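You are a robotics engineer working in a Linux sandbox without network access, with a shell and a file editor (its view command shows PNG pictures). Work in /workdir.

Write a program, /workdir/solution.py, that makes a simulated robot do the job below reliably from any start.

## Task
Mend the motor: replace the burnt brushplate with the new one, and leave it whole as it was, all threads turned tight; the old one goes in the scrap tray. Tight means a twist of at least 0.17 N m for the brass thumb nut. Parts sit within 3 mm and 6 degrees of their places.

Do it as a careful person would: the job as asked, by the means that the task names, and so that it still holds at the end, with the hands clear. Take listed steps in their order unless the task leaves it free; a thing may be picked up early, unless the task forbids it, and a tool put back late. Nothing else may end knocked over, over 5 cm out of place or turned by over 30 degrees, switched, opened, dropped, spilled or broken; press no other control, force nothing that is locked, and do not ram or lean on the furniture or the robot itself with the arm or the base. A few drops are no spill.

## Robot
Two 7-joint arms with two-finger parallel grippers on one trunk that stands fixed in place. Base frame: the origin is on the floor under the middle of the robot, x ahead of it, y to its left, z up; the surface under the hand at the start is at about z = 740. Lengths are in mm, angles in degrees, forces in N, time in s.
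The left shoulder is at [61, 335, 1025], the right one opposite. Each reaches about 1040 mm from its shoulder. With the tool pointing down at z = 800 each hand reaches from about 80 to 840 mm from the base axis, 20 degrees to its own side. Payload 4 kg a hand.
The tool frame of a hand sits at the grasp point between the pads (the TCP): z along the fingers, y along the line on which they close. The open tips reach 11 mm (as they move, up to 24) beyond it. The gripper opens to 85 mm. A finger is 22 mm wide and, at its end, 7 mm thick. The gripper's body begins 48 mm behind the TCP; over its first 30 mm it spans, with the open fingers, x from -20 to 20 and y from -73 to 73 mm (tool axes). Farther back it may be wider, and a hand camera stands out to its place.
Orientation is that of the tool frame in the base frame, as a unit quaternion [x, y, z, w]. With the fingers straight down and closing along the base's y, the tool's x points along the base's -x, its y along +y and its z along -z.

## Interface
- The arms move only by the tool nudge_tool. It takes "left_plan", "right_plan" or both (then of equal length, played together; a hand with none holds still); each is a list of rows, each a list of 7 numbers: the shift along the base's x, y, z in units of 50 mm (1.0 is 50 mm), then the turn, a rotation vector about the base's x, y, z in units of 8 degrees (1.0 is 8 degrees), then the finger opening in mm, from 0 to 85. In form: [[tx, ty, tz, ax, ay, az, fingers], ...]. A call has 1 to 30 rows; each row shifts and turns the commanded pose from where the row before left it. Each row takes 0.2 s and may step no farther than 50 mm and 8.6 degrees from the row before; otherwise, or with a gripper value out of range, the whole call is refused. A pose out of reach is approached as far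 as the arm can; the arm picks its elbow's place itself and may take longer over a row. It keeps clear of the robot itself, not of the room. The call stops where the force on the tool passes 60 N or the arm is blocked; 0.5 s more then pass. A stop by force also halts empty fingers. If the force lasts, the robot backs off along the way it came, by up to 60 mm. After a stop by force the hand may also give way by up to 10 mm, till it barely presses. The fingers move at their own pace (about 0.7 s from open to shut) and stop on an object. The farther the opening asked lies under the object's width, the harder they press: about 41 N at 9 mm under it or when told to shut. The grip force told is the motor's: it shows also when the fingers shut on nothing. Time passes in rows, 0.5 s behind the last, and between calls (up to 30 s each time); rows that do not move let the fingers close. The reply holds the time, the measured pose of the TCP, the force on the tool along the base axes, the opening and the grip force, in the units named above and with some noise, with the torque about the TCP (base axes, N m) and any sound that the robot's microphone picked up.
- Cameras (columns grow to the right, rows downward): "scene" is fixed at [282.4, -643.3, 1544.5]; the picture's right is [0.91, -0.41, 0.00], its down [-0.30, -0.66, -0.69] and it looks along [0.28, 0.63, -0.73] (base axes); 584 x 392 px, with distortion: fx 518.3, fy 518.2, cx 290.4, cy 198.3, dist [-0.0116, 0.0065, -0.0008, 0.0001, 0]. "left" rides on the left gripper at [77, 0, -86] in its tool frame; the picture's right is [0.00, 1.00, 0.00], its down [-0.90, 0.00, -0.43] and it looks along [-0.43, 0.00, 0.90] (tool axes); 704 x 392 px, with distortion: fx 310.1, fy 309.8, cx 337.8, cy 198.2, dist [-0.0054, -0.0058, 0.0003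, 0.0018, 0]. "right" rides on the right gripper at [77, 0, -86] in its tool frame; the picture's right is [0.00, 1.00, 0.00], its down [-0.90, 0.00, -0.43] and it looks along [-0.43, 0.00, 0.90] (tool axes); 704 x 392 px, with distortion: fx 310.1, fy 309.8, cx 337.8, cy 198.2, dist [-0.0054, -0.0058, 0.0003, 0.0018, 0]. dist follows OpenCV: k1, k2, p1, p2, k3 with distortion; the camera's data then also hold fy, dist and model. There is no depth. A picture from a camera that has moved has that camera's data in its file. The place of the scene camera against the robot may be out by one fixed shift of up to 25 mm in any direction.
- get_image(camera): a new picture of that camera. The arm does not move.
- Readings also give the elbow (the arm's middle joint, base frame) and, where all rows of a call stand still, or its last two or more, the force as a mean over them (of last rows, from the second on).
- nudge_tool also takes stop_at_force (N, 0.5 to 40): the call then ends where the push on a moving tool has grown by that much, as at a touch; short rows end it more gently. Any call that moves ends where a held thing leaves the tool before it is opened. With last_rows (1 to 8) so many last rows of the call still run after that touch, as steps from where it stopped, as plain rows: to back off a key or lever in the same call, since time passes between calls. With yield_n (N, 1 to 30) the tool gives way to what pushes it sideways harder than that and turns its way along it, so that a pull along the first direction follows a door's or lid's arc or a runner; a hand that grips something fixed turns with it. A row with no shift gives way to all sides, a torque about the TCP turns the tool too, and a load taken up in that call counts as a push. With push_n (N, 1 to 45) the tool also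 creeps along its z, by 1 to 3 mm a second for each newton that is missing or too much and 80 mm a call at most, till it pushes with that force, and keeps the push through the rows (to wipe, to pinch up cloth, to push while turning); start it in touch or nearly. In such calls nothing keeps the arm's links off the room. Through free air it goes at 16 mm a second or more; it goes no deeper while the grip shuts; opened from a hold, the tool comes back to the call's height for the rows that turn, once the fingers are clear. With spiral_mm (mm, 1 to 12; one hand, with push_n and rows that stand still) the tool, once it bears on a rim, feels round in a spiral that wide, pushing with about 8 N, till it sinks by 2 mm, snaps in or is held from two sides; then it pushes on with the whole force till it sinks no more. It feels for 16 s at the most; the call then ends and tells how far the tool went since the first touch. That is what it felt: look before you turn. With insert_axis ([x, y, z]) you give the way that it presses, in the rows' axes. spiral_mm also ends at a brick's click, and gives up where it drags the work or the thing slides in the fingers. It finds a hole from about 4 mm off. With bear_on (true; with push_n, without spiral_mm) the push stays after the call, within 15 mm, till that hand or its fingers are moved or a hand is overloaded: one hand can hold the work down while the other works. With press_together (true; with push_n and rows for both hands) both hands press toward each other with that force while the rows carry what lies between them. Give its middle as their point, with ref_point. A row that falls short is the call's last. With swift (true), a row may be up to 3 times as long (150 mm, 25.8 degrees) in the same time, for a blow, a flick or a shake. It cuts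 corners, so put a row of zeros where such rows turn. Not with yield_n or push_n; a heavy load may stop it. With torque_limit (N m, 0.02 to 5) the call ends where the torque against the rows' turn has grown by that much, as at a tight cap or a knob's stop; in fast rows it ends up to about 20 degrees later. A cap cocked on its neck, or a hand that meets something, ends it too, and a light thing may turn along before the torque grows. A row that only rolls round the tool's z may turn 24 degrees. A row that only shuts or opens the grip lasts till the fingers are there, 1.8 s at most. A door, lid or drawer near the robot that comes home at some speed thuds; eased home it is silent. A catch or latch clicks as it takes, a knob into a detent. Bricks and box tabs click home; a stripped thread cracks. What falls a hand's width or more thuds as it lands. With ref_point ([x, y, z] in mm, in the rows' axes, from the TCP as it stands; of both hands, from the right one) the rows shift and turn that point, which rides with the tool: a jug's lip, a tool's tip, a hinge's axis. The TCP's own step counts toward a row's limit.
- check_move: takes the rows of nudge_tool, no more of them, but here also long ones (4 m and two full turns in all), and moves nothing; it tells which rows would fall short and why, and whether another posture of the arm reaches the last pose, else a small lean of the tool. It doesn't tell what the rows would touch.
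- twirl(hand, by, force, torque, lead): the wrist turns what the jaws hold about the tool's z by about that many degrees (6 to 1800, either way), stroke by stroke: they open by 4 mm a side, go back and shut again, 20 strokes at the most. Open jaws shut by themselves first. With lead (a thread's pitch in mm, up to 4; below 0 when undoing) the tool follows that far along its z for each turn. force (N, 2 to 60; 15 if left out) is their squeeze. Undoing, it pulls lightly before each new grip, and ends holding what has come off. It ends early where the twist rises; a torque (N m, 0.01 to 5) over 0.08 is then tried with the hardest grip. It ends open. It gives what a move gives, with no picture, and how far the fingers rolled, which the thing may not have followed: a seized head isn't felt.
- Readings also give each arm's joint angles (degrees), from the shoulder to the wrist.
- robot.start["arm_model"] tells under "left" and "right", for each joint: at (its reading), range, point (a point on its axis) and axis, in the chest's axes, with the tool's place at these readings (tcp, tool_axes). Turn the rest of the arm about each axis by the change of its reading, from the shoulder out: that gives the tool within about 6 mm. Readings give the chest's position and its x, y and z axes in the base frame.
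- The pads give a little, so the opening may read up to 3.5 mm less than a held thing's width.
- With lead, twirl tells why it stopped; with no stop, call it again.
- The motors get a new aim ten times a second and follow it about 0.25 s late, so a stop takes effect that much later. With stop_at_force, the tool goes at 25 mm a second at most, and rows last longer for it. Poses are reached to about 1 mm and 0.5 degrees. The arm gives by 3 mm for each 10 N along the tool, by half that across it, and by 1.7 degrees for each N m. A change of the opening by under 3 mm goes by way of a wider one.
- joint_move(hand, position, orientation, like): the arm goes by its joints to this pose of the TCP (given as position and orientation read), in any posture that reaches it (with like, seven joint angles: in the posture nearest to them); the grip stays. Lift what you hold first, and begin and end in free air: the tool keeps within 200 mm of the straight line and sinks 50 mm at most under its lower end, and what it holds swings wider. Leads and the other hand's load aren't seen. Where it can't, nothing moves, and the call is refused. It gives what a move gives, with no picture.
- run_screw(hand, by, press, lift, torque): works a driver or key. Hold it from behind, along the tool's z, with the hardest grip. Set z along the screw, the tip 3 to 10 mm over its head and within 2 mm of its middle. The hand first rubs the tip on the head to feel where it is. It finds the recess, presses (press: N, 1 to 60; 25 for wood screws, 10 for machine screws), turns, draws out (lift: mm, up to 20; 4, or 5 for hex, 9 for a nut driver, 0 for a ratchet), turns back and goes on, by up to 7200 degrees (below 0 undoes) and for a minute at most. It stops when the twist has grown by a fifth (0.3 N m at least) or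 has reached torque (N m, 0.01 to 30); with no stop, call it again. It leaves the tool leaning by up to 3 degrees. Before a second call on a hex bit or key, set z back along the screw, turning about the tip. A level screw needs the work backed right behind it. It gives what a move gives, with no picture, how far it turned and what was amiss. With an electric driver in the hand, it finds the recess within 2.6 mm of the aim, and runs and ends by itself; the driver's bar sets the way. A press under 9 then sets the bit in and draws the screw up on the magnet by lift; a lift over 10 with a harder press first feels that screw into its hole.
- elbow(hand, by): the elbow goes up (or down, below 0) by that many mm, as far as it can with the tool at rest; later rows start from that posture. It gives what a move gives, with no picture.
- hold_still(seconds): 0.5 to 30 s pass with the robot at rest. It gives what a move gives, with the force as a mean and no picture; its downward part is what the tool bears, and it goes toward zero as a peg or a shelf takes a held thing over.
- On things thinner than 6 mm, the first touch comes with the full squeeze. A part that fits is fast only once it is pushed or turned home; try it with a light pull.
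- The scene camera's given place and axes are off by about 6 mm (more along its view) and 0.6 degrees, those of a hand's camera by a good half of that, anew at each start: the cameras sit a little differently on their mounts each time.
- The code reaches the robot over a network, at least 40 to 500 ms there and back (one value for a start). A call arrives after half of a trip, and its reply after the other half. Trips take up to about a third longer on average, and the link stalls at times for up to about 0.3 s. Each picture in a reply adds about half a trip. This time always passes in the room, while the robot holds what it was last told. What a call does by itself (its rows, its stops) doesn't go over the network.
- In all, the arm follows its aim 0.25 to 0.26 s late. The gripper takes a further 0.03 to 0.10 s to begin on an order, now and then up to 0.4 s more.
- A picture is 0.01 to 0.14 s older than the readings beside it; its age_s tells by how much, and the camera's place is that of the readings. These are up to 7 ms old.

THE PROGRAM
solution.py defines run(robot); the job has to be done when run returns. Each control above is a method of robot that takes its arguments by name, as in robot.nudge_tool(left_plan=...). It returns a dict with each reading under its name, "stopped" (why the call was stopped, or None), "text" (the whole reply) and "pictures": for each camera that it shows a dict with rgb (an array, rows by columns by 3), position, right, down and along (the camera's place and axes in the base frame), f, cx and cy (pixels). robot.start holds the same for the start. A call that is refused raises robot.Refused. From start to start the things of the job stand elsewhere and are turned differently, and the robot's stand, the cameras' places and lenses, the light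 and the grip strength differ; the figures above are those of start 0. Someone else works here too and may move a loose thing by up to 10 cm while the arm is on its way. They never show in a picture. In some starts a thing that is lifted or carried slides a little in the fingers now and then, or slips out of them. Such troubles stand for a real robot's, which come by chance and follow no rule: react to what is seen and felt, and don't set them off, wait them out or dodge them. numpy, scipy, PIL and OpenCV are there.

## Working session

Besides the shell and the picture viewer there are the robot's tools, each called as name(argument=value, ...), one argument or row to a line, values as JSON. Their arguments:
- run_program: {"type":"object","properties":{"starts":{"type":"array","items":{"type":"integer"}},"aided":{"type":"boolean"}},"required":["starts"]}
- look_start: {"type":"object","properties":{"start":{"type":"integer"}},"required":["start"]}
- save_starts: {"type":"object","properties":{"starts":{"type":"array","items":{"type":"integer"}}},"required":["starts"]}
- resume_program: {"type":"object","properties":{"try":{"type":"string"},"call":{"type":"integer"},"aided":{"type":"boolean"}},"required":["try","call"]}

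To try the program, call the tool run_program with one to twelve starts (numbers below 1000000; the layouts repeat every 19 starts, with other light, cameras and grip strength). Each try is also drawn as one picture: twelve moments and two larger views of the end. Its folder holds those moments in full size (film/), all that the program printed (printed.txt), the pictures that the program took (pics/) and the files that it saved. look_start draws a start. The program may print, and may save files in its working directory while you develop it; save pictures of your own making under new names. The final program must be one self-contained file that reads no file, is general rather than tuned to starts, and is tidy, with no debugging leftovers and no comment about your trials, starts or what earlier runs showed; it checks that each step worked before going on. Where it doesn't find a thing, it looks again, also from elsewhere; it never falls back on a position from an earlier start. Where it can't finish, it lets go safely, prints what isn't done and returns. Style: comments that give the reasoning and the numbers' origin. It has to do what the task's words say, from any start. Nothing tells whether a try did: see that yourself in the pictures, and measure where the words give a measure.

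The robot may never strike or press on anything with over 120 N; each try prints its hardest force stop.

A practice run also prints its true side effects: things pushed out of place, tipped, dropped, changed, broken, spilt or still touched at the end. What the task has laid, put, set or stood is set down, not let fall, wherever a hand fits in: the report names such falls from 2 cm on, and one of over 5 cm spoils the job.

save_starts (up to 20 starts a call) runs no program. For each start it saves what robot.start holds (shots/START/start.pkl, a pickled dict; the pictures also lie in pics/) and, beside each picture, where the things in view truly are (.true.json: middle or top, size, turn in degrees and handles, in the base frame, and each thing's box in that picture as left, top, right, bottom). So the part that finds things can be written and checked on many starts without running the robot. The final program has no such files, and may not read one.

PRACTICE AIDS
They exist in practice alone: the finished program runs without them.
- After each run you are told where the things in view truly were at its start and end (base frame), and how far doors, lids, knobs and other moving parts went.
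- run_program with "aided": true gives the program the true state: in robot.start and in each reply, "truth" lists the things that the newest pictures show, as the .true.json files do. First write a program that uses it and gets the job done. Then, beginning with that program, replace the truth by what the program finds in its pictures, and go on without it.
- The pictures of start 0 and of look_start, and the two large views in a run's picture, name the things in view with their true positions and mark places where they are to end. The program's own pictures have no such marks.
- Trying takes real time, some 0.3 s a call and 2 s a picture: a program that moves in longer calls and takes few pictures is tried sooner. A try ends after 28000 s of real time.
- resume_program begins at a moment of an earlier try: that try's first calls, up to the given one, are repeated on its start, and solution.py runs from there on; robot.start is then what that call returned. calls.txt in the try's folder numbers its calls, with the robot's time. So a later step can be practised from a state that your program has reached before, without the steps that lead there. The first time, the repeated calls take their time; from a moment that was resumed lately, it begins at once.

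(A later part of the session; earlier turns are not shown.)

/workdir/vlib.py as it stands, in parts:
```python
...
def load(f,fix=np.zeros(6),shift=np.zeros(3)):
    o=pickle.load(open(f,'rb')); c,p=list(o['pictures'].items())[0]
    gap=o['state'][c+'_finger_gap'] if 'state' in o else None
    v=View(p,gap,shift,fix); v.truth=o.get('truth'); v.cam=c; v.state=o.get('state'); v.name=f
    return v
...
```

```bash
cd /workdir && grep -n "TROUBLE" runs/025_start61/log.txt | head -12; sed -n 1,125p runs/025_start61/log.txt | sed -E 's/ T \[[^]]*\]//; s/ +/ /g' | cut -c1-330 | sed -n '8,16p;28,100p'
```

```text
40:[ 25   51.1]    TROUBLE left arm does not reach [635.  62. 910.]
47:[ 30   57.2]   TROUBLE the left arm cannot rise
54:[ 35   63.4]   TROUBLE the left arm cannot rise
61:[ 40   69.4]   TROUBLE the left arm cannot rise
68:[ 45   75.2]   TROUBLE the left arm cannot rise
75:[ 50   81.2]   TROUBLE the left arm cannot rise
82:[ 55   87.2]   TROUBLE the left arm cannot rise
89:[ 60   93.0]   TROUBLE the left arm cannot rise
96:[ 65   99.0]   TROUBLE the left arm cannot rise
[ 3 5.2] < find_motor (array([630.5, 99.5, 740. ]), 0.3088139548101765)
[ 3 5.2] > measure_motor
[ 4 10.6] nudge l 4 [630. 102.4 952.9] d [-0.5 2.9 -2.1] [ 0. 0.2 -0.3] F [-0.4, -0.2, -0.6] gap 85.4 0.0 J7 [ 56. 71. 102. 127.]
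[ 5 10.6] picture measure_motor
[ 6 12.8] nudge l 3 [629.6 100.6 904.3] d [-0.9 1.1 -0.7] [ 0. -0.2 0. ] F [-0.2, 1.0, 0.2] gap 85.4 0.0 J7 [ 60. 72. 98. 125.]
[ 7 12.8] picture measure_motor
[ 8 16.9] nudge l 12 [629.7 100.5 905.1] d [-0.8 1. 0.1] [90.2 0. 0.2] F [0.4, 0.8, 0.5] gap 85.4 0.2 J7 [60. 64. 92. 37.]
[ 9 16.9] picture measure_motor
[ 10 20.9] nudge l 12 [629.7 99.1 905.1] d [-0.8 -0.4 0.1] [179.9 0.1 0.1] F [-0.1, 0.4, -0.8] gap 85.4 0.0 J7 [ 60. 59. 89. -51.]
[ 17 33.8] < measure_motor ([634.79, 100.2, 740.1], 0.08, [0.27, 1.72, 9.07, -0.05, 0.0, -0.03], 'left')
[ 17 33.8] > find_missing
[ 17 33.8] > remove right nut
[ 17 33.8] > undo right nut
[ 18 40.3] nudge l 2 [632.8 99.6 911.9] d [-0.8 -0.9 1.8] [-90.2 -0. 0.2] F [-0.3, 0.3, -0.2] gap 0.0 31.2 J7 [ 59. 62. 92. -142.]
[ 19 42.5] nudge l 30 [633.4 95.8 910.4] d [-1.3 29.1 0.3] [-133.6 0.1 -0. ] F [0.0, -1.0, -0.4] gap 37.7 0.1 J7 [ 58. 67. 95. -100.] left hand out of reach, approached as far as the arm can: row 6 (row 6: joint 1 at its end (1 is at the shoulder); short by 3.0 mm and 6.0 degrees)
[ 20 44.2] nudge l 5 [634.8 95.4 911.2] d [-0. 33.2 1.1] [-157.6 0.2 0.3] F [0.0, -0.1, 0.4] gap 37.7 0.1 J7 [ 58. 76. 101. -77.] left hand out of reach, approached as far as the arm can: row 4 (row 4: joint 1 at its end (1 is at the shoulder); short by 3.0 mm and 9.0 degrees)
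[ 21 45.4] nudge l 2 [634.8 95.5 911.5] d [-0. 33.3 1.4] [-157.6 0.1 0.3] F [0.2, -0.6, -0.6] gap 37.7 0.0 J7 [ 58. 76. 101. -78.]
[ 22 47.2] nudge l 19 [636.8 94.1 911.9] d [ 2. 31.9 1.8] [-134.7 -0. 0.9] F [0.0, 0.0, 0.2] gap 37.7 0.0 J7 [ 58. 69. 95. -99.] left hand out of reach, approached as far as the arm can: row 4 (row 4: joint 1 at its end (1 is at the shoulder); short by 4.0 mm and 8.0 degrees)
[ 23 48.4] nudge l 2 [636.7 94.2 911.5] d [ 1.9 32. 1.4] [-134.8 0.1 0.8] F [0.8, 0.6, 0.9] gap 37.7 0.0 J7 [ 58. 69. 95. -99.]
[ 24 49.8] nudge l 17 [638.1 94. 912.3] d [ 3.3 31.8 2.2] [-126.4 0. 0.8] F [-0.1, 0.2, 0.3] gap 37.7 0.1 J7 [ 58. 69. 96. -107.] left hand out of reach, approached as far as the arm can: row 2 (row 2: joint 1 at its end (1 is at the shoulder); short by 4.0 mm and 7.0 degrees)
[ 25 51.1] nudge l 2 [638. 94. 912.1] d [ 3.2 31.8 2. ] [-126.5 0. 0.8] F [-0.5, -1.0, -0.5] gap 37.7 0.1 J7 [ 58. 70. 96. -107.]
[ 25 51.1] TROUBLE left arm does not reach [635. 62. 910.]
[ 25 51.1] > free_hand
[ 26 52.7] nudge l 3 [638. 94. 912.2] d [0. 0. 0.1] [-126.5 0. 0.8] F [-0.5, -0.1, 0.0] gap 37.7 0.1 J7 [ 58. 70. 96. -107.]
[ 27 53.8] nudge l 6 [638.4 95.8 920. ] d [ 0.4 1.8 -150.1] [-128.1 0.3 1.2] F [-0.3, -0.1, -0.7] gap 37.7 0.0 J7 [ 58. 69. 96. -105.] left hand out of reach, approached as far as the arm can: row 1 (row 1: joint 1 at its end (1 is at the shoulder); short by 17.0 mm and 4.0 degrees)
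[ 28 54.9] nudge l 6 [639.1 96.5 926. ] d [ 0.7 0.7 -144.1] [-129.1 0.3 1.2] F [0.6, -0.5, 0.1] gap 37.7 0.1 J7 [ 57. 69. 96. -104.] left hand out of reach, approached as far as the arm can: row 1 (row 1: joint 1 at its end (1 is at the shoulder); short by 20.0 mm and 4.0 degrees)
[ 29 56.1] nudge l 5 [639.9 97.9 930.6] d [ 0.8 1.4 -139.5] [-129.4 0.4 1.2] F [0.3, 1.2, 1.4] gap 37.7 0.0 J7 [ 56. 69. 97. -103.] left hand out of reach, approached as far as the arm can: row 1 (row 1: joint 1 at its end (1 is at the shoulder); short by 24.0 mm and 5.0 degrees)
[ 30 57.2] nudge l 5 [639.7 98.1 935.7] d [ -0.2 0.2 -134.4] [-130.5 0.3 1.2] F [0.1, -0.6, 0.1] gap 37.7 0.1 J7 [ 56. 69. 98. -101.] left hand out of reach, approached as far as the arm can: row 1 (row 1: joint 1 at its end (1 is at the shoulder); short by 24.0 mm and 5.0 degrees)
[ 30 57.2] TROUBLE the left arm cannot rise
[ 30 57.2] > free_hand
[ 31 58.7] nudge l 3 [639.8 98.2 935.7] d [ -0.1 0.3 -134.4] [-130.5 0.3 1.2] F [-0.3, 0.0, -0.4] gap 37.7 0.1 J7 [ 56. 69. 98. -101.]
[ 32 59.8] nudge l 5 [641.1 101.3 944.9] d [ 1.3 3.1 -125.2] [-132. 0.4 1.2] F [0.0, -0.5, 0.0] gap 37.7 0.1 J7 [ 54. 67. 98. -98.] left hand out of reach, approached as far as the arm can: row 1 (row 1: joint 1 at its end (1 is at the shoulder); short by 17.0 mm and 5.0 degrees)
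[ 33 61.0] nudge l 5 [641.7 102.6 949.9] d [ 0.6 1.3 -120.2] [-133. 0.6 1.6] F [0.6, -0.2, -0.7] gap 37.7 0.0 J7 [ 54. 67. 98. -97.] left hand out of reach, approached as far as the arm can: row 1 (row 1: joint 1 at its end (1 is at the shoulder); short by 19.0 mm and 5.0 degrees)
[ 34 62.2] nudge l 5 [641.7 102.8 955. ] d [ 0. 0.2 -115.1] [-133.8 0.1 1.8] F [-0.3, 0.1, -0.3] gap 37.7 0.2 J7 [ 54. 67. 98. -96.] left hand out of reach, approached as far as the arm can: row 1 (row 1: joint 1 at its end (1 is at the shoulder); short by 20.0 mm and 5.0 degrees)
[ 35 63.4] nudge l 4 [642.5 103.9 958.6] d [ 0.8 1.1 -111.5] [-134.7 0.2 1.8] F [0.4, 0.6, -0.2] gap 37.7 0.0 J7 [ 54. 67. 98. -95.] left hand out of reach, approached as far as the arm can: row 1 (row 1: joint 1 at its end (1 is at the shoulder); short by 26.0 mm and 7.0 degrees)
[ 35 63.4] TROUBLE the left arm cannot rise
[ 35 63.4] > free_hand
[ 36 64.8] nudge l 3 [642.4 103.9 958.1] d [ 0.7 1.1 -112. ] [-134.6 0.2 1.8] F [0.0, 0.4, -0.6] gap 37.7 0.0 J7 [ 54. 67. 98. -95.]
[ 37 66.1] nudge l 4 [642.6 105.3 963.3] d [ 0.2 1.4 -106.8] [-135.4 0.2 1.8] F [0.1, 0.5, -0.6] gap 37.7 0.0 J7 [ 53. 67. 99. -94.] left hand out of reach, approached as far as the arm can: row 1 (row 1: joint 1 at its end (1 is at the shoulder); short by 23.0 mm and 6.0 degrees)
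[ 38 67.2] nudge l 4 [642.6 106.3 966.4] d [ 0. 1. -103.7] [-136. 0.2 1.8] F [0.3, -0.2, 0.4] gap 37.7 0.0 J7 [ 53. 67. 99. -93.] left hand out of reach, approached as far as the arm can: row 1 (row 1: joint 1 at its end (1 is at the shoulder); short by 23.0 mm and 6.0 degrees)
[ 39 68.2] nudge l 4 [643.2 107.5 971.1] d [ 0.6 1.2 -99. ] [-137. 0.5 2.2] F [-0.1, 0.7, -0.4] gap 37.7 0.0 J7 [ 52. 65. 99. -91.] left hand out of reach, approached as far as the arm can: row 1 (row 1: joint 1 at its end (1 is at the shoulder); short by 21.0 mm and 6.0 degrees)
[ 40 69.4] nudge l 4 [644.2 108.3 974. ] d [ 1. 0.8 -96.1] [-137.8 0.6 2. ] F [0.2, -0.1, -0.3] gap 37.7 0.0 J7 [ 51. 65. 100. -90.] left hand out of reach, approached as far as the arm can: row 1 (row 1: joint 1 at its end (1 is at the shoulder); short by 23.0 mm and 6.0 degrees)
[ 40 69.4] TROUBLE the left arm cannot rise
[ 40 69.4] > free_hand
[ 41 70.8] nudge l 3 [644.2 108. 973.8] d [ 1. 0.5 -96.3] [-137.8 0.5 2. ] F [0.2, -0.9, -0.5] gap 37.7 0.1 J7 [ 51. 65. 100. -90.]
[ 42 71.9] nudge l 4 [643.9 109.4 977.3] d [ -0.3 1.4 -92.8] [-138.3 0.5 2. ] F [0.9, -1.2, 0.7] gap 37.7 0.1 J7 [ 51. 65. 100. -89.] left hand out of reach, approached as far as the arm can: row 1 (row 1: joint 1 at its end (1 is at the shoulder); short by 21.0 mm and 6.0 degrees)
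[ 43 73.0] nudge l 4 [644.1 109.4 979.8] d [ 0.2 0. -90.3] [-138.8 0.5 2. ] F [-0.2, 1.3, -0.8] gap 37.7 0.0 J7 [ 51. 65. 100. -89.] left hand out of reach, approached as far as the arm can: row 1 (row 1: joint 1 at its end (1 is at the shoulder); short by 20.0 mm and 6.0 degrees)
[ 44 74.1] nudge l 4 [644.7 110.8 982.9] d [ 0.6 1.4 -87.2] [-139.8 0.5 2.1] F [0.5, -0.2, 0.7] gap 37.7 0.1 J7 [ 50. 65. 100. -87.] left hand out of reach, approached as far as the arm can: row 1 (row 1: joint 1 at its end (1 is at the shoulder); short by 21.0 mm and 6.0 degrees)
[ 45 75.2] nudge l 4 [643.2 112.8 992.8] d [ -1.5 2. -77.3] [-143.2 0.4 2.5] F [-0.1, 0.9, -0.7] gap 37.7 0.1 J7 [ 50. 65. 101. -84.] left hand out of reach, approached as far as the arm can: row 1 (row 1: joint 1 at its end (1 is at the shoulder); short by 12.0 mm and 3.0 degrees)
[ 45 75.2] TROUBLE the left arm cannot rise
[ 45 75.2] > free_hand
[ 46 76.8] nudge l 3 [643.3 112.5 993. ] d [ -1.4 1.7 -77.1] [-143.2 0.4 2.5] F [-0.1, 0.4, -0.2] gap 37.7 0.1 J7 [ 50. 65. 101. -84.]
[ 47 77.9] nudge l 4 [643.2 113.4 995.2] d [ -0.1 0.9 -74.9] [-143.6 0.4 2.6] F [0.2, 0.1, 0.2] gap 37.7 0.0 J7 [ 50. 65. 101. -83.] left hand out of reach, approached as far as the arm can: row 1 (row 1: joint 1 at its end (1 is at the shoulder); short by 17.0 mm and 6.0 degrees)
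[ 48 79.1] nudge l 4 [642.5 114.3 998.1] d [ -0.7 0.9 -72. ] [-144.2 0.4 2.7] F [0.1, 0.1, 0.3] gap 37.7 0.2 J7 [ 50. 65. 102. -83.] left hand out of reach, approached as far as the arm can: row 1 (row 1: joint 1 at its end (1 is at the shoulder); short by 16.0 mm and 6.0 degrees)
[ 49 80.2] nudge l 4 [ 643.3 114.4 1000.2] d [ 0.8 0.1 -69.9] [-145. 0.4 2.7] F [0.2, -0.3, 0.0] gap 37.7 0.1 J7 [ 49. 65. 102. -81.] left hand out of reach, approached as far as the arm can: row 1 (row 1: joint 1 at its end (1 is at the shoulder); short by 16.0 mm and 6.0 degrees)
[ 50 81.2] nudge l 4 [ 643.2 115.5 1001.9] d [ -0.1 1.1 -68.2] [-145.5 0.5 2.6] F [0.0, 0.3, 0.1] gap 37.7 0.1 J7 [ 49. 65. 102. -81.] left hand out of reach, approached as far as the arm can: row 1 (row 1: joint 1 at its end (1 is at the shoulder); short by 15.0 mm and 6.0 degrees)
[ 50 81.2] TROUBLE the left arm cannot rise
[ 50 81.2] > free_hand
[ 51 82.7] nudge l 3 [ 643.2 115.6 1001.8] d [ -0.1 1.2 -68.3] [-145.5 0.4 2.5] F [-0.3, 0.5, -0.6] gap 37.7 0.2 J7 [ 49. 65. 102. -81.]
[ 52 83.9] nudge l 4 [ 643.1 115.5 1004.1] d [ -0.1 -0.1 -66. ] [-146. 0.4 2.6] F [0.4, 0.1, 0.5] gap 37.7 0.0 J7 [ 48. 65. 102. -80.] left hand out of reach, approached as far as the arm can: row 1 (row 1: joint 1 at its end (1 is at the shoulder); short by 15.0 mm and 5.0 degrees)
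[ 53 85.0] nudge l 4 [ 642.4 118.3 1012.4] d [ -0.7 2.8 -57.7] [-149.4 0. 2.7] F [-0.8, -0.9, 0.2] gap 37.7 0.0 J7 [ 48. 68. 105. -77.] left hand out of reach, approached as far as the arm can: row 1 (row 1: joint 1 at its end (1 is at the shoulder); short by 9.0 mm and 3.0 degrees)
[ 54 86.0] nudge l 4 [ 643.1 119.1 1016.1] d [ 0.7 0.8 -54. ] [-149.8 0. 2.7] F [0.3, 0.7, 0.2] gap 37.7 0.0 J7 [ 47. 68. 105. -76.] left hand out of reach, approached as far as the arm can: row 1 (row 1: joint 1 at its end (1 is at the shoulder); short by 12.0 mm and 5.0 degrees)
[ 55 87.2] nudge l 4 [ 644. 120.4 1018.4] d [ 0.9 1.3 -51.7] [-150.8 0.2 2.9] F [0.2, 0.1, -0.4] gap 37.7 0.1 J7 [ 47. 68. 106. -75.] left hand out of reach, approached as far as the arm can: row 1 (row 1: joint 1 at its end (1 is at the shoulder); short by 11.0 mm and 5.0 degrees)
[ 55 87.2] TROUBLE the left arm cannot rise
[ 55 87.2] > free_hand
[ 56 88.6] nudge l 3 [ 644. 120.4 1018.4] d [ 0.9 1.3 -51.7] [-150.7 0.1 2.9] F [-0.1, -0.3, 0.2] gap 37.7 0.0 J7 [ 47. 68. 105. -75.]
[ 57 89.7] nudge l 4 [ 643.6 120.4 1019.6] d [ -0.4 0. -50.5] [-151.2 0. 2.9] F [0.1, -0.9, -0.3] gap 37.7 0.1 J7 [ 47. 67. 105. -74.] left hand out of reach, approached as far as the arm can: row 1 (row 1: joint 1 at its end (1 is at the shoulder); short by 12.0 mm and 5.0 degrees)
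[ 58 90.8] nudge l 4 [ 642.9 121.9 1022. ] d [ -0.7 1.5 -48.1] [-152.1 0.1 2.9] F [-0.4, -0.3, 0.5] gap 37.7 0.0 J7 [ 46. 67. 105. -73.] left hand out of reach, approached as far as the arm can: row 1 (row 1: joint 1 at its end (1 is at the shoulder); short by 11.0 mm and 5.0 degrees)
[ 59 91.9] nudge l 3 [ 642.6 123.5 1028.9] d [ -0.3 1.6 -41.2] [-155.6 -0.4 3. ] F [0.1, 0.2, -0.4] gap 37.7 0.0 J7 [ 46. 69. 106. -70.] left hand out of reach, approached as far as the arm can: row 1 (row 1: joint 1 at its end (1 is at the shoulder); short by 8.0 mm and 4.0 degrees)
[ 60 93.0] nudge l 3 [ 642.4 124.6 1031.2] d [ -0.2 1.1 -38.9] [-156.1 -0.4 2.9] F [-0.1, 0.0, 0.4] gap 37.7 0.0 J7 [ 46. 67. 106. -69.] left hand out of reach, approached as far as the arm can: row 1 (row 1: joint 1 at its end (1 is at the shoulder); short by 12.0 mm and 6.0 degrees)
[ 60 93.0] TROUBLE the left arm cannot rise
[ 60 93.0] > free_hand
[ 61 94.5] nudge l 3 [ 642.4 124.5 1030.9] d [ -0.2 1. -39.2] [-156.1 -0.4 2.9] F [-0.1, -0.9, 0.0] gap 37.7 0.1 J7 [ 46. 67. 106. -69.]
[ 62 95.6] nudge l 3 [ 642.5 124.7 1032. ] d [ 0.1 0.2 -38.1] [-157.1 -0.3 3. ] F [0.1, 0.7, 0.1] gap 37.7 0.0 J7 [ 46. 67. 106. -68.] left hand out of reach, approached as far as the arm can: row 1 (row 1: joint 1 at its end (1 is at the shoulder); short by 11.0 mm and 6.0 degrees)
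[ 63 96.7] nudge l 3 [ 643. 126. 1034.6] d [ 0.5 1.3 -35.5] [-157.6 -0.5 3. ] F [0.5, -0.2, -0.6] gap 37.7 0.2 J7 [ 45. 67. 106. -67.] left hand out of reach, approached as far as the arm can: row 1 (row 1: joint 1 at its end (1 is at the shoulder); short by 11.0 mm and 6.0 degrees)
[ 64 97.9] nudge l 3 [ 642.9 126.9 1035.3] d [ -0.1 0.9 -34.8] [-158.1 -0.4 3. ] F [-1.0, -0.2, 0.5] gap 37.7 0.0 J7 [ 45. 67. 106. -66.] left hand out of reach, approached as far as the arm can: row 1 (row 1: joint 1 at its end (1 is at the shoulder); short by 10.0 mm and 6.0 degrees)
[ 65 99.0] nudge l 3 [ 642.6 127.1 1036.8] d [ -0.3 0.2 -33.3] [-159.1 -0.4 3. ] F [-0.3, -0.9, 0.6] gap 37.7 0.2 J7 [ 45. 67. 107. -65.] left hand out of reach, approached as far as the arm can: row 1 (row 1: joint 1 at its end (1 is at the shoulder); short by 10.0 mm and 6.0 degrees)
[ 65 99.0] TROUBLE the left arm cannot rise
[ 65 99.0] > free_hand
[ 66 100.6] nudge l 3 [ 642.7 127.2 1036.8] d [ -0.2 0.3 -33.3] [-159.1 -0.4 3. ] F [-0.1, -1.1, -0.5] gap 37.7 0.0 J7 [ 45. 67. 107. -65.]
[ 67 101.6] nudge l 3 [ 642.5 128.4 1037.8] d [ -0.2 1.2 -32.3] [-159.6 -0.4 3. ] F [1.0, -0.7, -0.4] gap 37.7 0.1 J7 [ 44. 67. 107. -64.] left hand out of reach, approached as far as the arm can: row 1 (row 1: joint 1 at its end (1 is at the shoulder); short by 10.0 mm and 6.0 degrees)
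[ 68 102.8] nudge l 3 [ 642.8 128.3 1040.2] d [ 0.3 -0.1 -29.9] [-160.4 -0.3 3. ] F [0.1, -0.2, -0.2] gap 37.7 0.0 J7 [ 44. 67. 107. -63.] left hand out of reach, approached as far as the arm can: row 1 (row 1: joint 1 at its end (1 is at the shoulder); short by 10.0 mm and 6.0 degrees)
```

View /workdir/runs/025_start60/film.png

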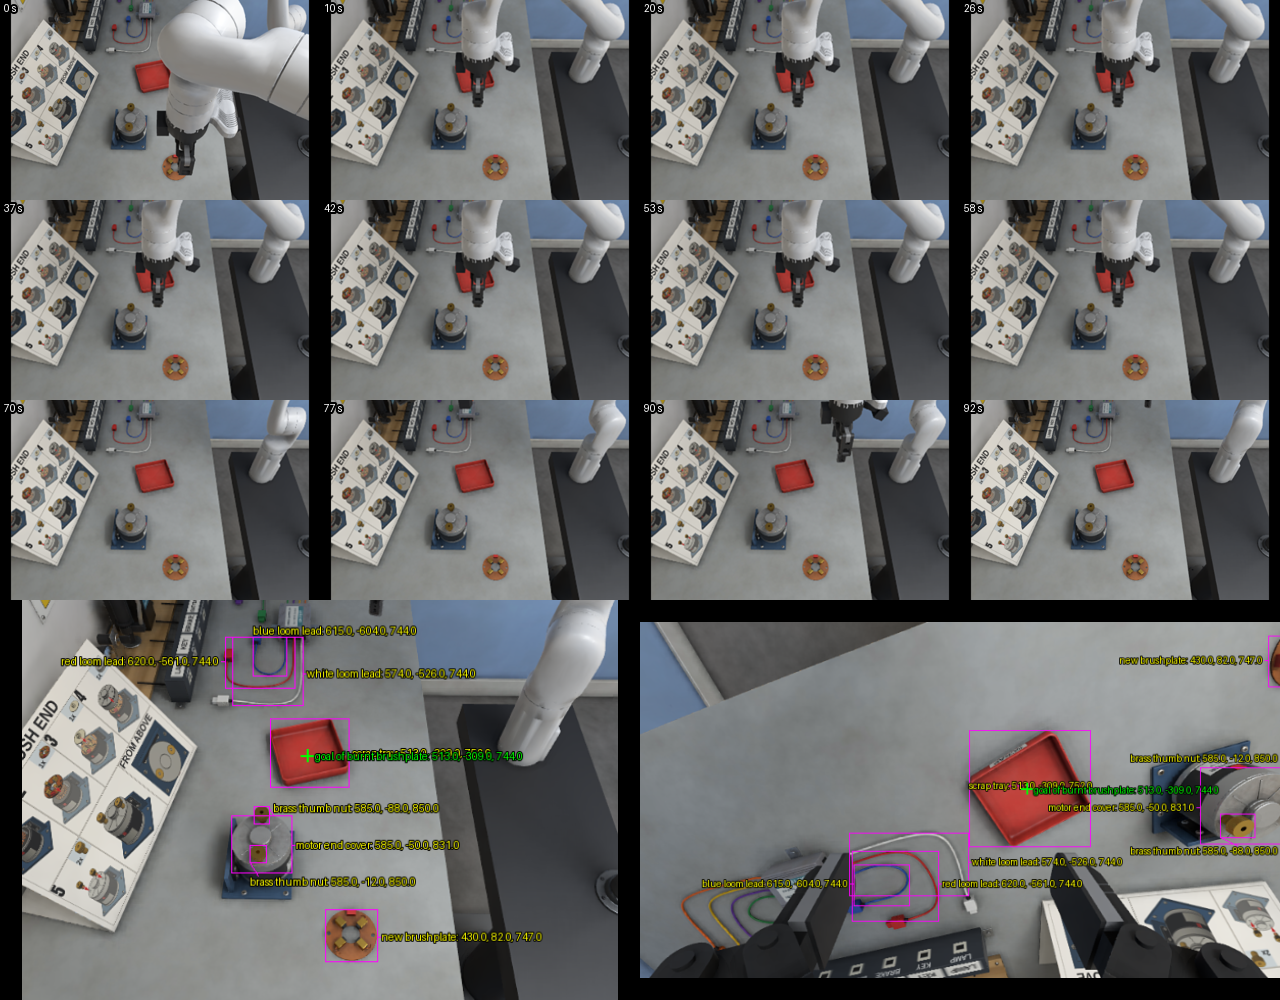

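save_starts(
  starts=[60,61,66,67,68,69,70,71,72,73,74,75,76,77,78,79,80,81,82,83],
)

```text
shots/60: start.pkl, pics/000_scene.true.json, pics/000_right.true.json, pics/000_left.true.json
shots/61: start.pkl, pics/000_scene.true.json, pics/000_right.true.json, pics/000_left.true.json
shots/66: start.pkl, pics/000_scene.true.json, pics/000_right.true.json, pics/000_left.true.json
shots/67: start.pkl, pics/000_scene.true.json, pics/000_right.true.json, pics/000_left.true.json
shots/68: start.pkl, pics/000_scene.true.json, pics/000_right.true.json, pics/000_left.true.json
shots/69: start.pkl, pics/000_scene.true.json, pics/000_right.true.json, pics/000_left.true.json
shots/70: start.pkl, pics/000_scene.true.json, pics/000_right.true.json, pics/000_left.true.json
shots/71: start.pkl, pics/000_scene.true.json, pics/000_right.true.json, pics/000_left.true.json
shots/72: start.pkl, pics/000_scene.true.json, pics/000_right.true.json, pics/000_left.true.json
shots/73: start.pkl, pics/000_scene.true.json, pics/000_right.true.json, pics/000_left.true.json
shots/74: start.pkl, pics/000_scene.true.json, pics/000_right.true.json, pics/000_left.true.json
shots/75: start.pkl, pics/000_scene.true.json, pics/000_right.true.json, pics/000_left.true.json
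shots/76: start.pkl, pics/000_scene.true.json, pics/000_right.true.json, pics/000_left.true.json
shots/77: start.pkl, pics/000_scene.true.json, pics/000_right.true.json, pics/000_left.true.json
shots/78: start.pkl, pics/000_scene.true.json, pics/000_right.true.json, pics/000_left.true.json
shots/79: start.pkl, pics/000_scene.true.json, pics/000_right.true.json, pics/000_left.true.json
shots/80: start.pkl, pics/000_scene.true.json, pics/000_right.true.json, pics/000_left.true.json
shots/81: start.pkl, pics/000_scene.true.json, pics/000_right.true.json, pics/000_left.true.json
shots/82: start.pkl, pics/000_scene.true.json, pics/000_right.true.json, pics/000_left.true.json
shots/83: start.pkl, pics/000_scene.true.json, pics/000_right.true.json, pics/000_left.true.json
```

```bash
cd /workdir && python3 - <<'E'
import pickle,glob,numpy as np
np.set_printoptions(suppress=True,linewidth=200)
for n in [60,61]+list(range(66,84)):
    s=pickle.load(open(f'shots/{n}/start.pkl','rb'))
    print(n,*[np.round(s[h+k]).astype(int) for h in ('left','right') for k in ('_position','_joint angles')])
print('first picture of each run')
for d in sorted(glob.glob('runs/02[345]_*')):
    f=sorted(glob.glob(d+'/p*.pkl'))
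    if not f: continue
    o=pickle.load(open(f[0],'rb'))['state']
    print(d[5:],*[np.round(o[h+k]).astype(int) for h in ('left','right') for k in ('_joint angles',)])
E
```

```text
60 [ 434  151 1087] [ -3  18 -40  82  12  84 143] [ 378 -263 1132] [122 -31  71  91  29  99 131]
61 [ 496  321 1035] [134 -49  83  88  49  96 133] [ 449  -98 1032] [ 10  24 -31  83  12  77 138]
66 [ 430  163 1084] [-10  19 -48  83  14  84 142] [ 424 -177 1101] [-16  18 -54  82  14  87 143]
67 [ 391  242 1137] [126 -26  80  88  25  96 136] [ 452  -82 1118] [ 21  22 -18  67   7  92 142]
68 [ 426  172 1122] [ -5  15 -39  78   9  90 148] [ 423 -181 1122] [-10  15 -43  79  10  90 148]
69 [ 432  156 1056] [-16  24 -60  87  21  81 134] [ 412 -204 1120] [-32  22 -75  82  21  92 138]
70 [ 521  153 1033] [ -3  32 -42  74  21  82 143] [ 507 -196 1040] [-13  30 -50  78  22  82 144]
71 [ 443  122 1112] [  8  19 -30  73  10  90 143] [ 416 -197 1072] [-25  18 -61  90  16  82 142]
72 [ 414  201 1117] [-32  24 -78  83  23  92 136] [ 518 -164 1037] [ -5  31 -44  75  21  82 143]
73 [ 433  155 1137] [  9  15 -22  74   6  92 150] [ 421 -185 1128] [-14  15 -48  79  11  91 147]
74 [ 423  181 1064] [ -1  14 -29  89   7  79 151] [ 426 -174 1135] [ -5  15 -38  76   9  92 148]
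75 [ 435  150 1129] [  5  16 -29  74   8  91 147] [ 408 -211 1083] [-34  21 -73  90  20  84 140]
76 [ 444  118 1061] [  6  21 -34  81  12  81 140] [ 458 -292 1104] [-43  30 -80  81  30  93 145]
77 [ 420  188 1124] [ -1  12 -29  80   6  89 153] [ 409 -210 1113] [-30  16 -64  85  15  88 146]
78 [ 461  288 1040] [-28  20 -47  90  15  76 159] [ 430 -162 1114] [ -4  16 -39  78  10  89 146]
79 [ 449   97 1064] [ 14  22 -25  78   9  82 141] [ 385 -252 1125] [-51  22 -92  88  23  93 140]
80 [ 458  292 1100] [  56   21   73   85  -20   89 -163] [ 443 -123 1052] [  2  22 -38  83  14  80 139]
81 [ 442  124 1061] [  5  20 -33  82  11  81 141] [ 464 -283 1082] [-40  29 -75  83  28  89 146]
82 [ 502  208 1039] [-14  28 -48  80  21  80 147] [ 479 -257 1028] [-33  33 -71  88  31  81 140]
83 [ 435  148 1073] [  8  16 -24  84   6  81 148] [ 473 -268 1088] [-37  34 -81  80  33  93 140]
first picture of each run
023_start32 [ 16  35 -30  66  17  84 136] [-42   4 -32  99   2  78 173]
023_start33 [-17   3  -5  99   0  78 175] [ -7  36 -68  81  34  85 120]
023_start34 [ 27  30 -22  71  11  81 132] [-51   5 -42  98   3  78 171]
023_start35 [-30   3 -19  99   1  78 174] [ 22  60 -50  20  43 107 143]
023_start36 [-51   5 -41  98   3  78 172] [ 12  43 -42  55  27  90 135]
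023_start37 [-63   7 -57  98   6  78 168] [ 12  47 -55  54  37  93 126]
023_start38 [-65   7 -58  98   6  78 168] [ 16  50 -53  45  38  97 129]
023_start39 [-29   3 -17  99   1  78 174] [  7  39 -49  66  29  87 129]
023_start40 [  8  45 -44  52  30  92 138] [-38   4 -26  99   2  77 173]
023_start41 [ 18  41 -38  57  24  89 130] [-78  26 -94  98  26  85 143]
023_start42 [  9  51 -54  46  39  97 136] [-18   3  -6  99   0  78 175]
023_start43 [-19   3  -7  99   0  78 175] [ 20  51 -36  36  28  98 140]
024_start44 [-77  28 -95  97  27  86 142] [  8  48 -58  54  39  94 128]
024_start45 [-19   3  -7  99   0  78 175] [ -1  45 -67  66  41  92 124]
024_start46 [-63   7 -56  98   6  78 168] [  5  50 -54  47  39  96 138]
024_start47 [-72  10 -68  98   9  79 164] [ 14  49 -49  47  35  95 132]
024_start48 [ -1  44 -75  75  42  90 112] [-23   3 -11  99   1  78 174]
024_start49 [-44   4 -34  98   2  78 172] [ 14  28 -34  76  16  80 132]
024_start50 [-63   6 -56  98   5  78 170] [ 11  46 -61  59  39  93 120]
024_start51 [-34   4 -23  98   2  78 173] [ 12  43 -42  55  28  90 135]
024_start52 [-16   3  -4  99   0  78 175] [ -3  31 -54  82  25  80 128]
024_start53 [ 17  30 -22  72  11  80 143] [-27   3 -16  99   1  78 174]
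024_start54 [-50   5 -41  98   3  78 172] [ 14  55 -43  29  35 102 147]
024_start55 [ 18  41 -30  54  19  88 138] [-79  25 -93  98  25  84 145]
025_start47 [-72  10 -68  98   9  79 165] [ 14  49 -49  47  35  95 132]
025_start49 [-44   4 -34  99   2  78 173] [ 14  28 -34  77  16  80 132]
025_start56 [-19   3  -7  99   0  78 174] [ -4  38 -60  74  32  86 127]
025_start57 [-20   3  -8  99   1  78 174] [  6  50 -58  48  41  97 135]
025_start58 [-78  27 -95  98  27  85 142] [  5  41 -58  67  34  88 123]
025_start59 [ 24  42 -25  50  16  90 138] [-18   3  -5  99   0  78 176]
025_start61 [171 -55  97  60  56 101 127] [-27   3 -16  99   1  78 174]
025_start62 [-20   3  -8  98   0  79 174] [ 15  50 -54  49  38  96 128]
025_start63 [ 23  40 -19  54  12  88 142] [-78  21 -87  97  21  82 150]
025_start64 [-27   3 -15 100   1  77 174] [ 14  46 -48  51  33  93 130]
025_start65 [-54   5 -46  98   4  78 171] [ 14  54 -54  36  42 101 137]
```

```bash
cd /workdir && cat build.sh && wc -l src/*.py && cat src/head.py src/arm.py
```

```text
#!/bin/bash
cd /workdir
cat src/head.py src/arm.py <(echo; echo) src/vision.py <(echo; echo) src/parts.py <(echo; echo) src/job.py > final.py
if [ "$1" = final ]; then cp final.py solution.py; else cat final.py src/dev.py $1 > solution.py; fi
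python3 -m py_compile solution.py && wc -l solution.py
  275 src/arm.py
   30 src/collect.py
   91 src/dev.py
   24 src/exp1.py
   19 src/exp2.py
   39 src/exp3.py
   24 src/exp4.py
   21 src/head.py
  837 src/job.py
  189 src/parts.py
  250 src/vision.py
 1799 total
"""Replaces the burnt brushplate of a motor that stands on the bench.

From the top the motor holds two brass thumb nuts, the cover, an insulating disc and the
brushplate, all threaded over two studs and the shaft. One arm takes them off and sets them
on the table, lays the burnt plate in the scrap tray and builds the motor up again round the
new one. The other arm only carries what lies out of the first one's reach.

The holes leave about a millimetre of play, less than a hand camera is off on its mount. So
the camera is first calibrated on the nuts, and each part is measured again in the fingers
before it goes down. Parts are found by fitting edge models of them to the pictures.

Lengths are in mm, angles in degrees, forces in N; places are in the base frame.
"""
import re

import cv2
import numpy as np
from scipy.optimize import least_squares
from scipy.spatial.transform import Rotation


# --------------------------------------------------------------------------- arms

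class Trouble(Exception):
    """A step did not work; the message says what was seen or felt."""


def wrap(angle, period=360.0):
    return (angle + period / 2) % period - period / 2


def heading(degrees):
    return np.array([np.cos(np.radians(degrees)), np.sin(np.radians(degrees)), 0.0])


def bearing(vector):
    return np.degrees(np.arctan2(vector[1], vector[0]))


def up(mm):
    return np.array([0.0, 0.0, mm])


def at_height(point, z):
    return np.array([point[0], point[1], z], float)


def flat_distance(a, b):
    return float(np.hypot(a[0] - b[0], a[1] - b[1]))


FINGERS_DOWN = Rotation.from_quat([0, 1, 0, 0])


def attitude(yaw, pitch=0.0, roll=0.0):
    """Tool orientation. At yaw 0 the camera is on the robot's side of the hand;
    a positive pitch leans the fingertips away from the camera."""
    return Rotation.from_euler('ZYX', [yaw, -pitch, roll], degrees=True) * FINGERS_DOWN


def angles_of(orientation):
    return (orientation * FINGERS_DOWN.inv()).as_euler('ZYX', degrees=True) * [1, -1, 1]


def angles_near(orientation, yaw):
    """The same with the yaw counted on through whole turns, to lie near the given one."""
    angles = angles_of(orientation)
    angles[0] = yaw + wrap(angles[0] - yaw)
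    return angles


def tip_reach(opening):
    """How far the fingertips stand out beyond the TCP (felt on a flat surface)."""
    return float(np.interp(opening, [12, 25, 31, 50, 68, 85], [24.3, 23.8, 23.1, 20.9, 16.7, 10.6]))


class Arm:
    """One arm, steered by absolute poses. Rows count from the commanded pose, which each move
    misses by a new small error. Correcting a single miss would only carry it into the next
    move, so the commanded pose is tracked here and drawn towards the readings by degrees."""

    WRIST = 309.5       # wrist centre behind the TCP (arm model)
    SPAN = 728.0        # shoulder to wrist centre: 735 at full stretch, less a margin
    POSTURE = (14, 12, -25, 80, 5, 89, 145)     # elbow up, forearm inwards, fingers down
    FAST_MISS, SLOW_MISS = 1.4, 0.4     # scatter of the readings after a free and a feeling move

    def __init__(self, robot, name):
        self.robot, self.name = robot, name
        self.side = 1 if name == 'left' else -1
        self.shoulder = np.array([60.0, 335.0 * self.side, 1025.0])
        self.reply = robot.start
        self.opening = 85.0
        self.aim, self.doubt = self.position, self.FAST_MISS ** 2
        self.angles = angles_near(self.orientation, self.wound_yaw())
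        self.model, self.stuck = robot.start['arm_model'][name], False
        self.shifts, self.mount_fix, self.calibrated = [], np.zeros(6), False
        self.load = None        # the part between the fingers

    def read(self, key):
        return np.array(self.reply[f'{self.name}_{key}'], float)

    @property
    def position(self):
        return self.read('position')

    @property
    def orientation(self):
        return Rotation.from_quat(self.read('orientation'))

    @property
    def gap(self):
        return float(self.read('finger_gap'))

    @property
    def yaw(self):
        return self.angles[0]

    def carried(self, part):
        """The pose of the held part."""
        return Pose(self.position, self.orientation) * part.held

    def spare_reach(self, point, yaw=0.0, pitch=0.0):
        wrist = point - self.WRIST * attitude(yaw, pitch).apply([0, 0, 1])
        return self.SPAN - np.linalg.norm(wrist - self.shoulder)

    def within_reach(self, point):
        """The point, drawn in towards the shoulder as far as an upright hand needs it."""
        rise = point[2] + self.WRIST - self.shoulder[2]
        most = np.sqrt(self.SPAN ** 2 - rise ** 2)
        out = np.array(point, float) - at_height(self.shoulder, point[2])
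        return point - out * max(0.0, 1 - most / np.linalg.norm(out))

    def wound_yaw(self):
        """The hand's yaw as the last joint tells it, which reads about 170 at the arm's bearing."""
        return bearing(self.aim - self.shoulder) + self.side * (170 - self.read('joint angles')[6])

    def yaw_range(self, point):
        """Yaws that keep the last joint inside its +-175 degrees; the elbow gives way near the ends."""
        ends = bearing(point - self.shoulder) + self.side * np.array([6.0, 328.0])
        return ends.min(), ends.max()

    def unwound(self, yaw, point):
        """The same heading as a yaw inside the wrist's range, or None."""
        low, high = self.yaw_range(point)
        yaw = low + (yaw - low) % 360
        return yaw if yaw <= high else None

    def easy_yaw(self, point):
        """The yaw nearest to 'camera towards the robot' that the wrist allows."""
        return float(np.clip(0.0, *self.yaw_range(point)))

    def adopt_reading(self):
        self.aim, self.angles, self.doubt = self.position, angles_near(self.orientation, self.yaw), 1.0

    def track(self, scatter):
        """A Kalman step; `doubt` is the variance of the tracked pose, and grows with each move."""
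        self.doubt += 0.15 ** 2
        gain = self.doubt / (self.doubt + scatter ** 2)
        self.aim, self.doubt = self.aim + gain * (self.position - self.aim), self.doubt * (1 - gain)

    def plan(self, poses):
        """The rows that go through these (position, angles, opening) poses."""
        rows = []
        for (p0, a0, _), (p1, a1, opening) in zip([(self.aim, self.angles, None)] + poses, poses):
            turn = (attitude(*a1) * attitude(*a0).inv()).as_rotvec(degrees=True)
            rows.append([float(x) for x in (*np.round((p1 - p0) / 50, 9), *np.round(turn / 8, 9), opening)])
        return {self.name + '_plan': rows}

    def play(self, poses, **options):
        """Goes through the poses, one a row. Returns why it stopped early, or None."""
        for first in range(0, len(poses), 30):
            batch = poses[first:first + 30]
            path = [(self.aim, self.angles, self.opening)] + batch
            self.reply = self.robot.nudge_tool(**self.plan(batch), **options)
            stopped = self.reply['stopped']
            row = re.search(r'row (\d+)', stopped or '')
            last = min(int(row.group(1)), len(batch)) if row else len(batch)
            self.aim, self.angles, self.opening = path[last]
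            if not stopped:
                continue
            # The reply tells where the commanded pose is left: on the row's line, or at the reading.
            step = self.aim - path[last - 1][0]
            if "row's line" in stopped and step.any():
                self.aim = self.aim + step * ((self.position - self.aim) @ step) / (step @ step)
            else:
                self.adopt_reading()
            return stopped.split(';')[0]
        return None

    def line(self, to=None, yaw=None, pitch=0.0, roll=0.0, opening=None, step=45.0):
        """Poses of a straight move; without a yaw the orientation stays."""
        to = self.aim if to is None else np.array(to, float)
        angles = self.angles if yaw is None else np.array([yaw, pitch, roll], float)
        count = int(np.ceil(max(1.0, np.linalg.norm(to - self.aim) / step,
                                np.abs(angles - self.angles).sum() / 8.4)))
        return [(self.aim + (to - self.aim) * k, self.angles + (angles - self.angles) * k,
                 self.opening if opening is None else opening) for k in np.arange(1, count + 1) / count]

    def can_go(self, points, angles):
        poses = [(point, angles, self.opening) for point in points]
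        return 'fall short' not in self.robot.check_move(**self.plan(poses))['text']

    def go(self, to=None, yaw=None, pitch=0.0, roll=0.0, opening=None, step=45.0):
        """A move through free air, checked against the readings."""
        poses = self.line(to, yaw, pitch, roll, opening, step)
        goal, angles, opening = poses[-1]
        for _ in range(3):
            stopped = self.play(poses + poses[-1:])
            if stopped:
                raise Trouble(f'{self.name} arm {stopped}')
            askew = np.degrees((self.orientation * attitude(*angles).inv()).magnitude())
            if np.linalg.norm(self.position - goal) < 5 * self.FAST_MISS and askew < 2:
                self.track(self.FAST_MISS)
                return
            self.rest(2)
            self.adopt_reading()
            poses = self.line(goal, *angles, opening, step)
        self.stuck = True
        raise Trouble(f'{self.name} arm does not reach {np.round(goal)}')

    def is_contorted(self):
        """After leaning, the wrist may come back flipped over: the last joint is then half a turn out."""
        return self.stuck or abs(self.yaw - self.wound_yaw()) > 60

    def tool_at(self, joints):
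        """The tool's pose at these joint angles, by the arm model."""
        model = self.model
        tool = Pose(model['tcp'], Rotation.from_matrix(np.transpose(model['tool_axes'])))
        for point, axis, change in list(zip(model['point'], model['axis'], joints - model['at']))[::-1]:
            turn = Rotation.from_rotvec(np.multiply(axis, change), degrees=True)
            tool = Pose(point - turn.apply(point), turn) * tool
        return Pose(self.reply['chest position'], Rotation.from_matrix(np.transpose(self.reply['chest axes']))) * tool

    def unwind(self):
        """Goes into the usual posture: the upper joints first, then the wrist, which turns over
        while it is nearly straight. The steps are small, since wide swings would be refused."""
        now, usual = self.read('joint angles'), self.POSTURE
        way = np.array([now, [*usual[:4], *now[4:]], [*usual[:4], now[4], np.sign(now[5]) * 10, now[6]],
                        [*usual[:5], 10, usual[6]], usual])
        for a, b in zip(way, way[1:]):
            for joints in np.linspace(a, b, int(np.abs(b - a).max() / 45) + 2)[1:]:
                tool = self.tool_at(joints)
                self.reply = self.robot.joint_move(hand=self.name, position=tool.origin.tolist(),
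                                                   orientation=tool.turn.as_quat().tolist(), like=joints.tolist())
                self.adopt_reading()
        self.angles, self.stuck = angles_near(self.orientation, self.wound_yaw()), False

    def rest(self, rows=2, opening=None):
        """Stands still; the reply's force is then a mean."""
        self.play([(self.aim, self.angles, self.opening if opening is None else opening)] * rows)

    def feel(self, to, force, step=2.0):
        """A slow straight move that ends at a touch. Tells whether there was one."""
        stopped = self.play(self.line(to, step=step), stop_at_force=force)
        if stopped and 'force' not in stopped:
            raise Trouble(f'{self.name} arm {stopped}')
        if np.linalg.norm(self.read('wrist_force')) < 2.5:      # more would bend the arm
            self.track(self.SLOW_MISS)
        return bool(stopped)

    def twirl(self, by, torque):
        """Turns a nut with the hardest grip, and ends open. Tells whether the torque was reached."""
        self.reply = self.robot.twirl(hand=self.name, by=by, force=40, torque=torque, lead=float(np.sign(by)) * PITCH)
        self.adopt_reading()
        self.opening = self.gap
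        return 'rose to the torque' in self.reply['text']

    def view(self, picture):
        """A picture of this hand's camera, in the frame of the arm's readings. The camera's
        given place differs from these by a fixed shift, which each picture measures anew."""
        self.shifts.append(self.position - tool_by_camera(picture).origin)
        return View(picture, self.gap, np.mean(self.shifts, axis=0), self.mount_fix)

    def look(self):
        return self.view(self.robot.get_image(camera=self.name)['pictures'][self.name])

    def calibrate(self, views, sightings, marks, pose):
        """Fits the camera's mount to the pixels at which the same marks, of a part at a known
        height, were seen with the hand at several yaws. Returns the part's pose."""
        shift = np.mean(self.shifts, axis=0)
        views = [View(view.source, None, shift) for view in views]
        # The mount is good to about 3 mm and 0.4 degrees, a mark to about 0.2 pixels.
        prior = 0.2 / np.array([3, 3, 5, 0.4, 0.4, 0.4])

        def misfit(x):
            place = pose.nudged([x[6], x[7], 0, 0, 0, x[8]])
            for view in views:
                view.correct(x[:6])
            gaps = [view.project(place(marks)) - pixels for view, pixels in zip(views, sightings)]
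            return np.concatenate([x[:6] * prior, np.ravel(gaps)])

        best = least_squares(misfit, least_squares(misfit, np.zeros(9)).x, loss='soft_l1', f_scale=0.5)
        if np.percentile(np.abs(best.fun[6:]), 80) > 1.0:
            raise Trouble(f'the pictures of the {self.name} camera disagree')
        self.mount_fix, self.calibrated = best.x[:6], True
        return pose.nudged([best.x[6], best.x[7], 0, 0, 0, best.x[8]])
```

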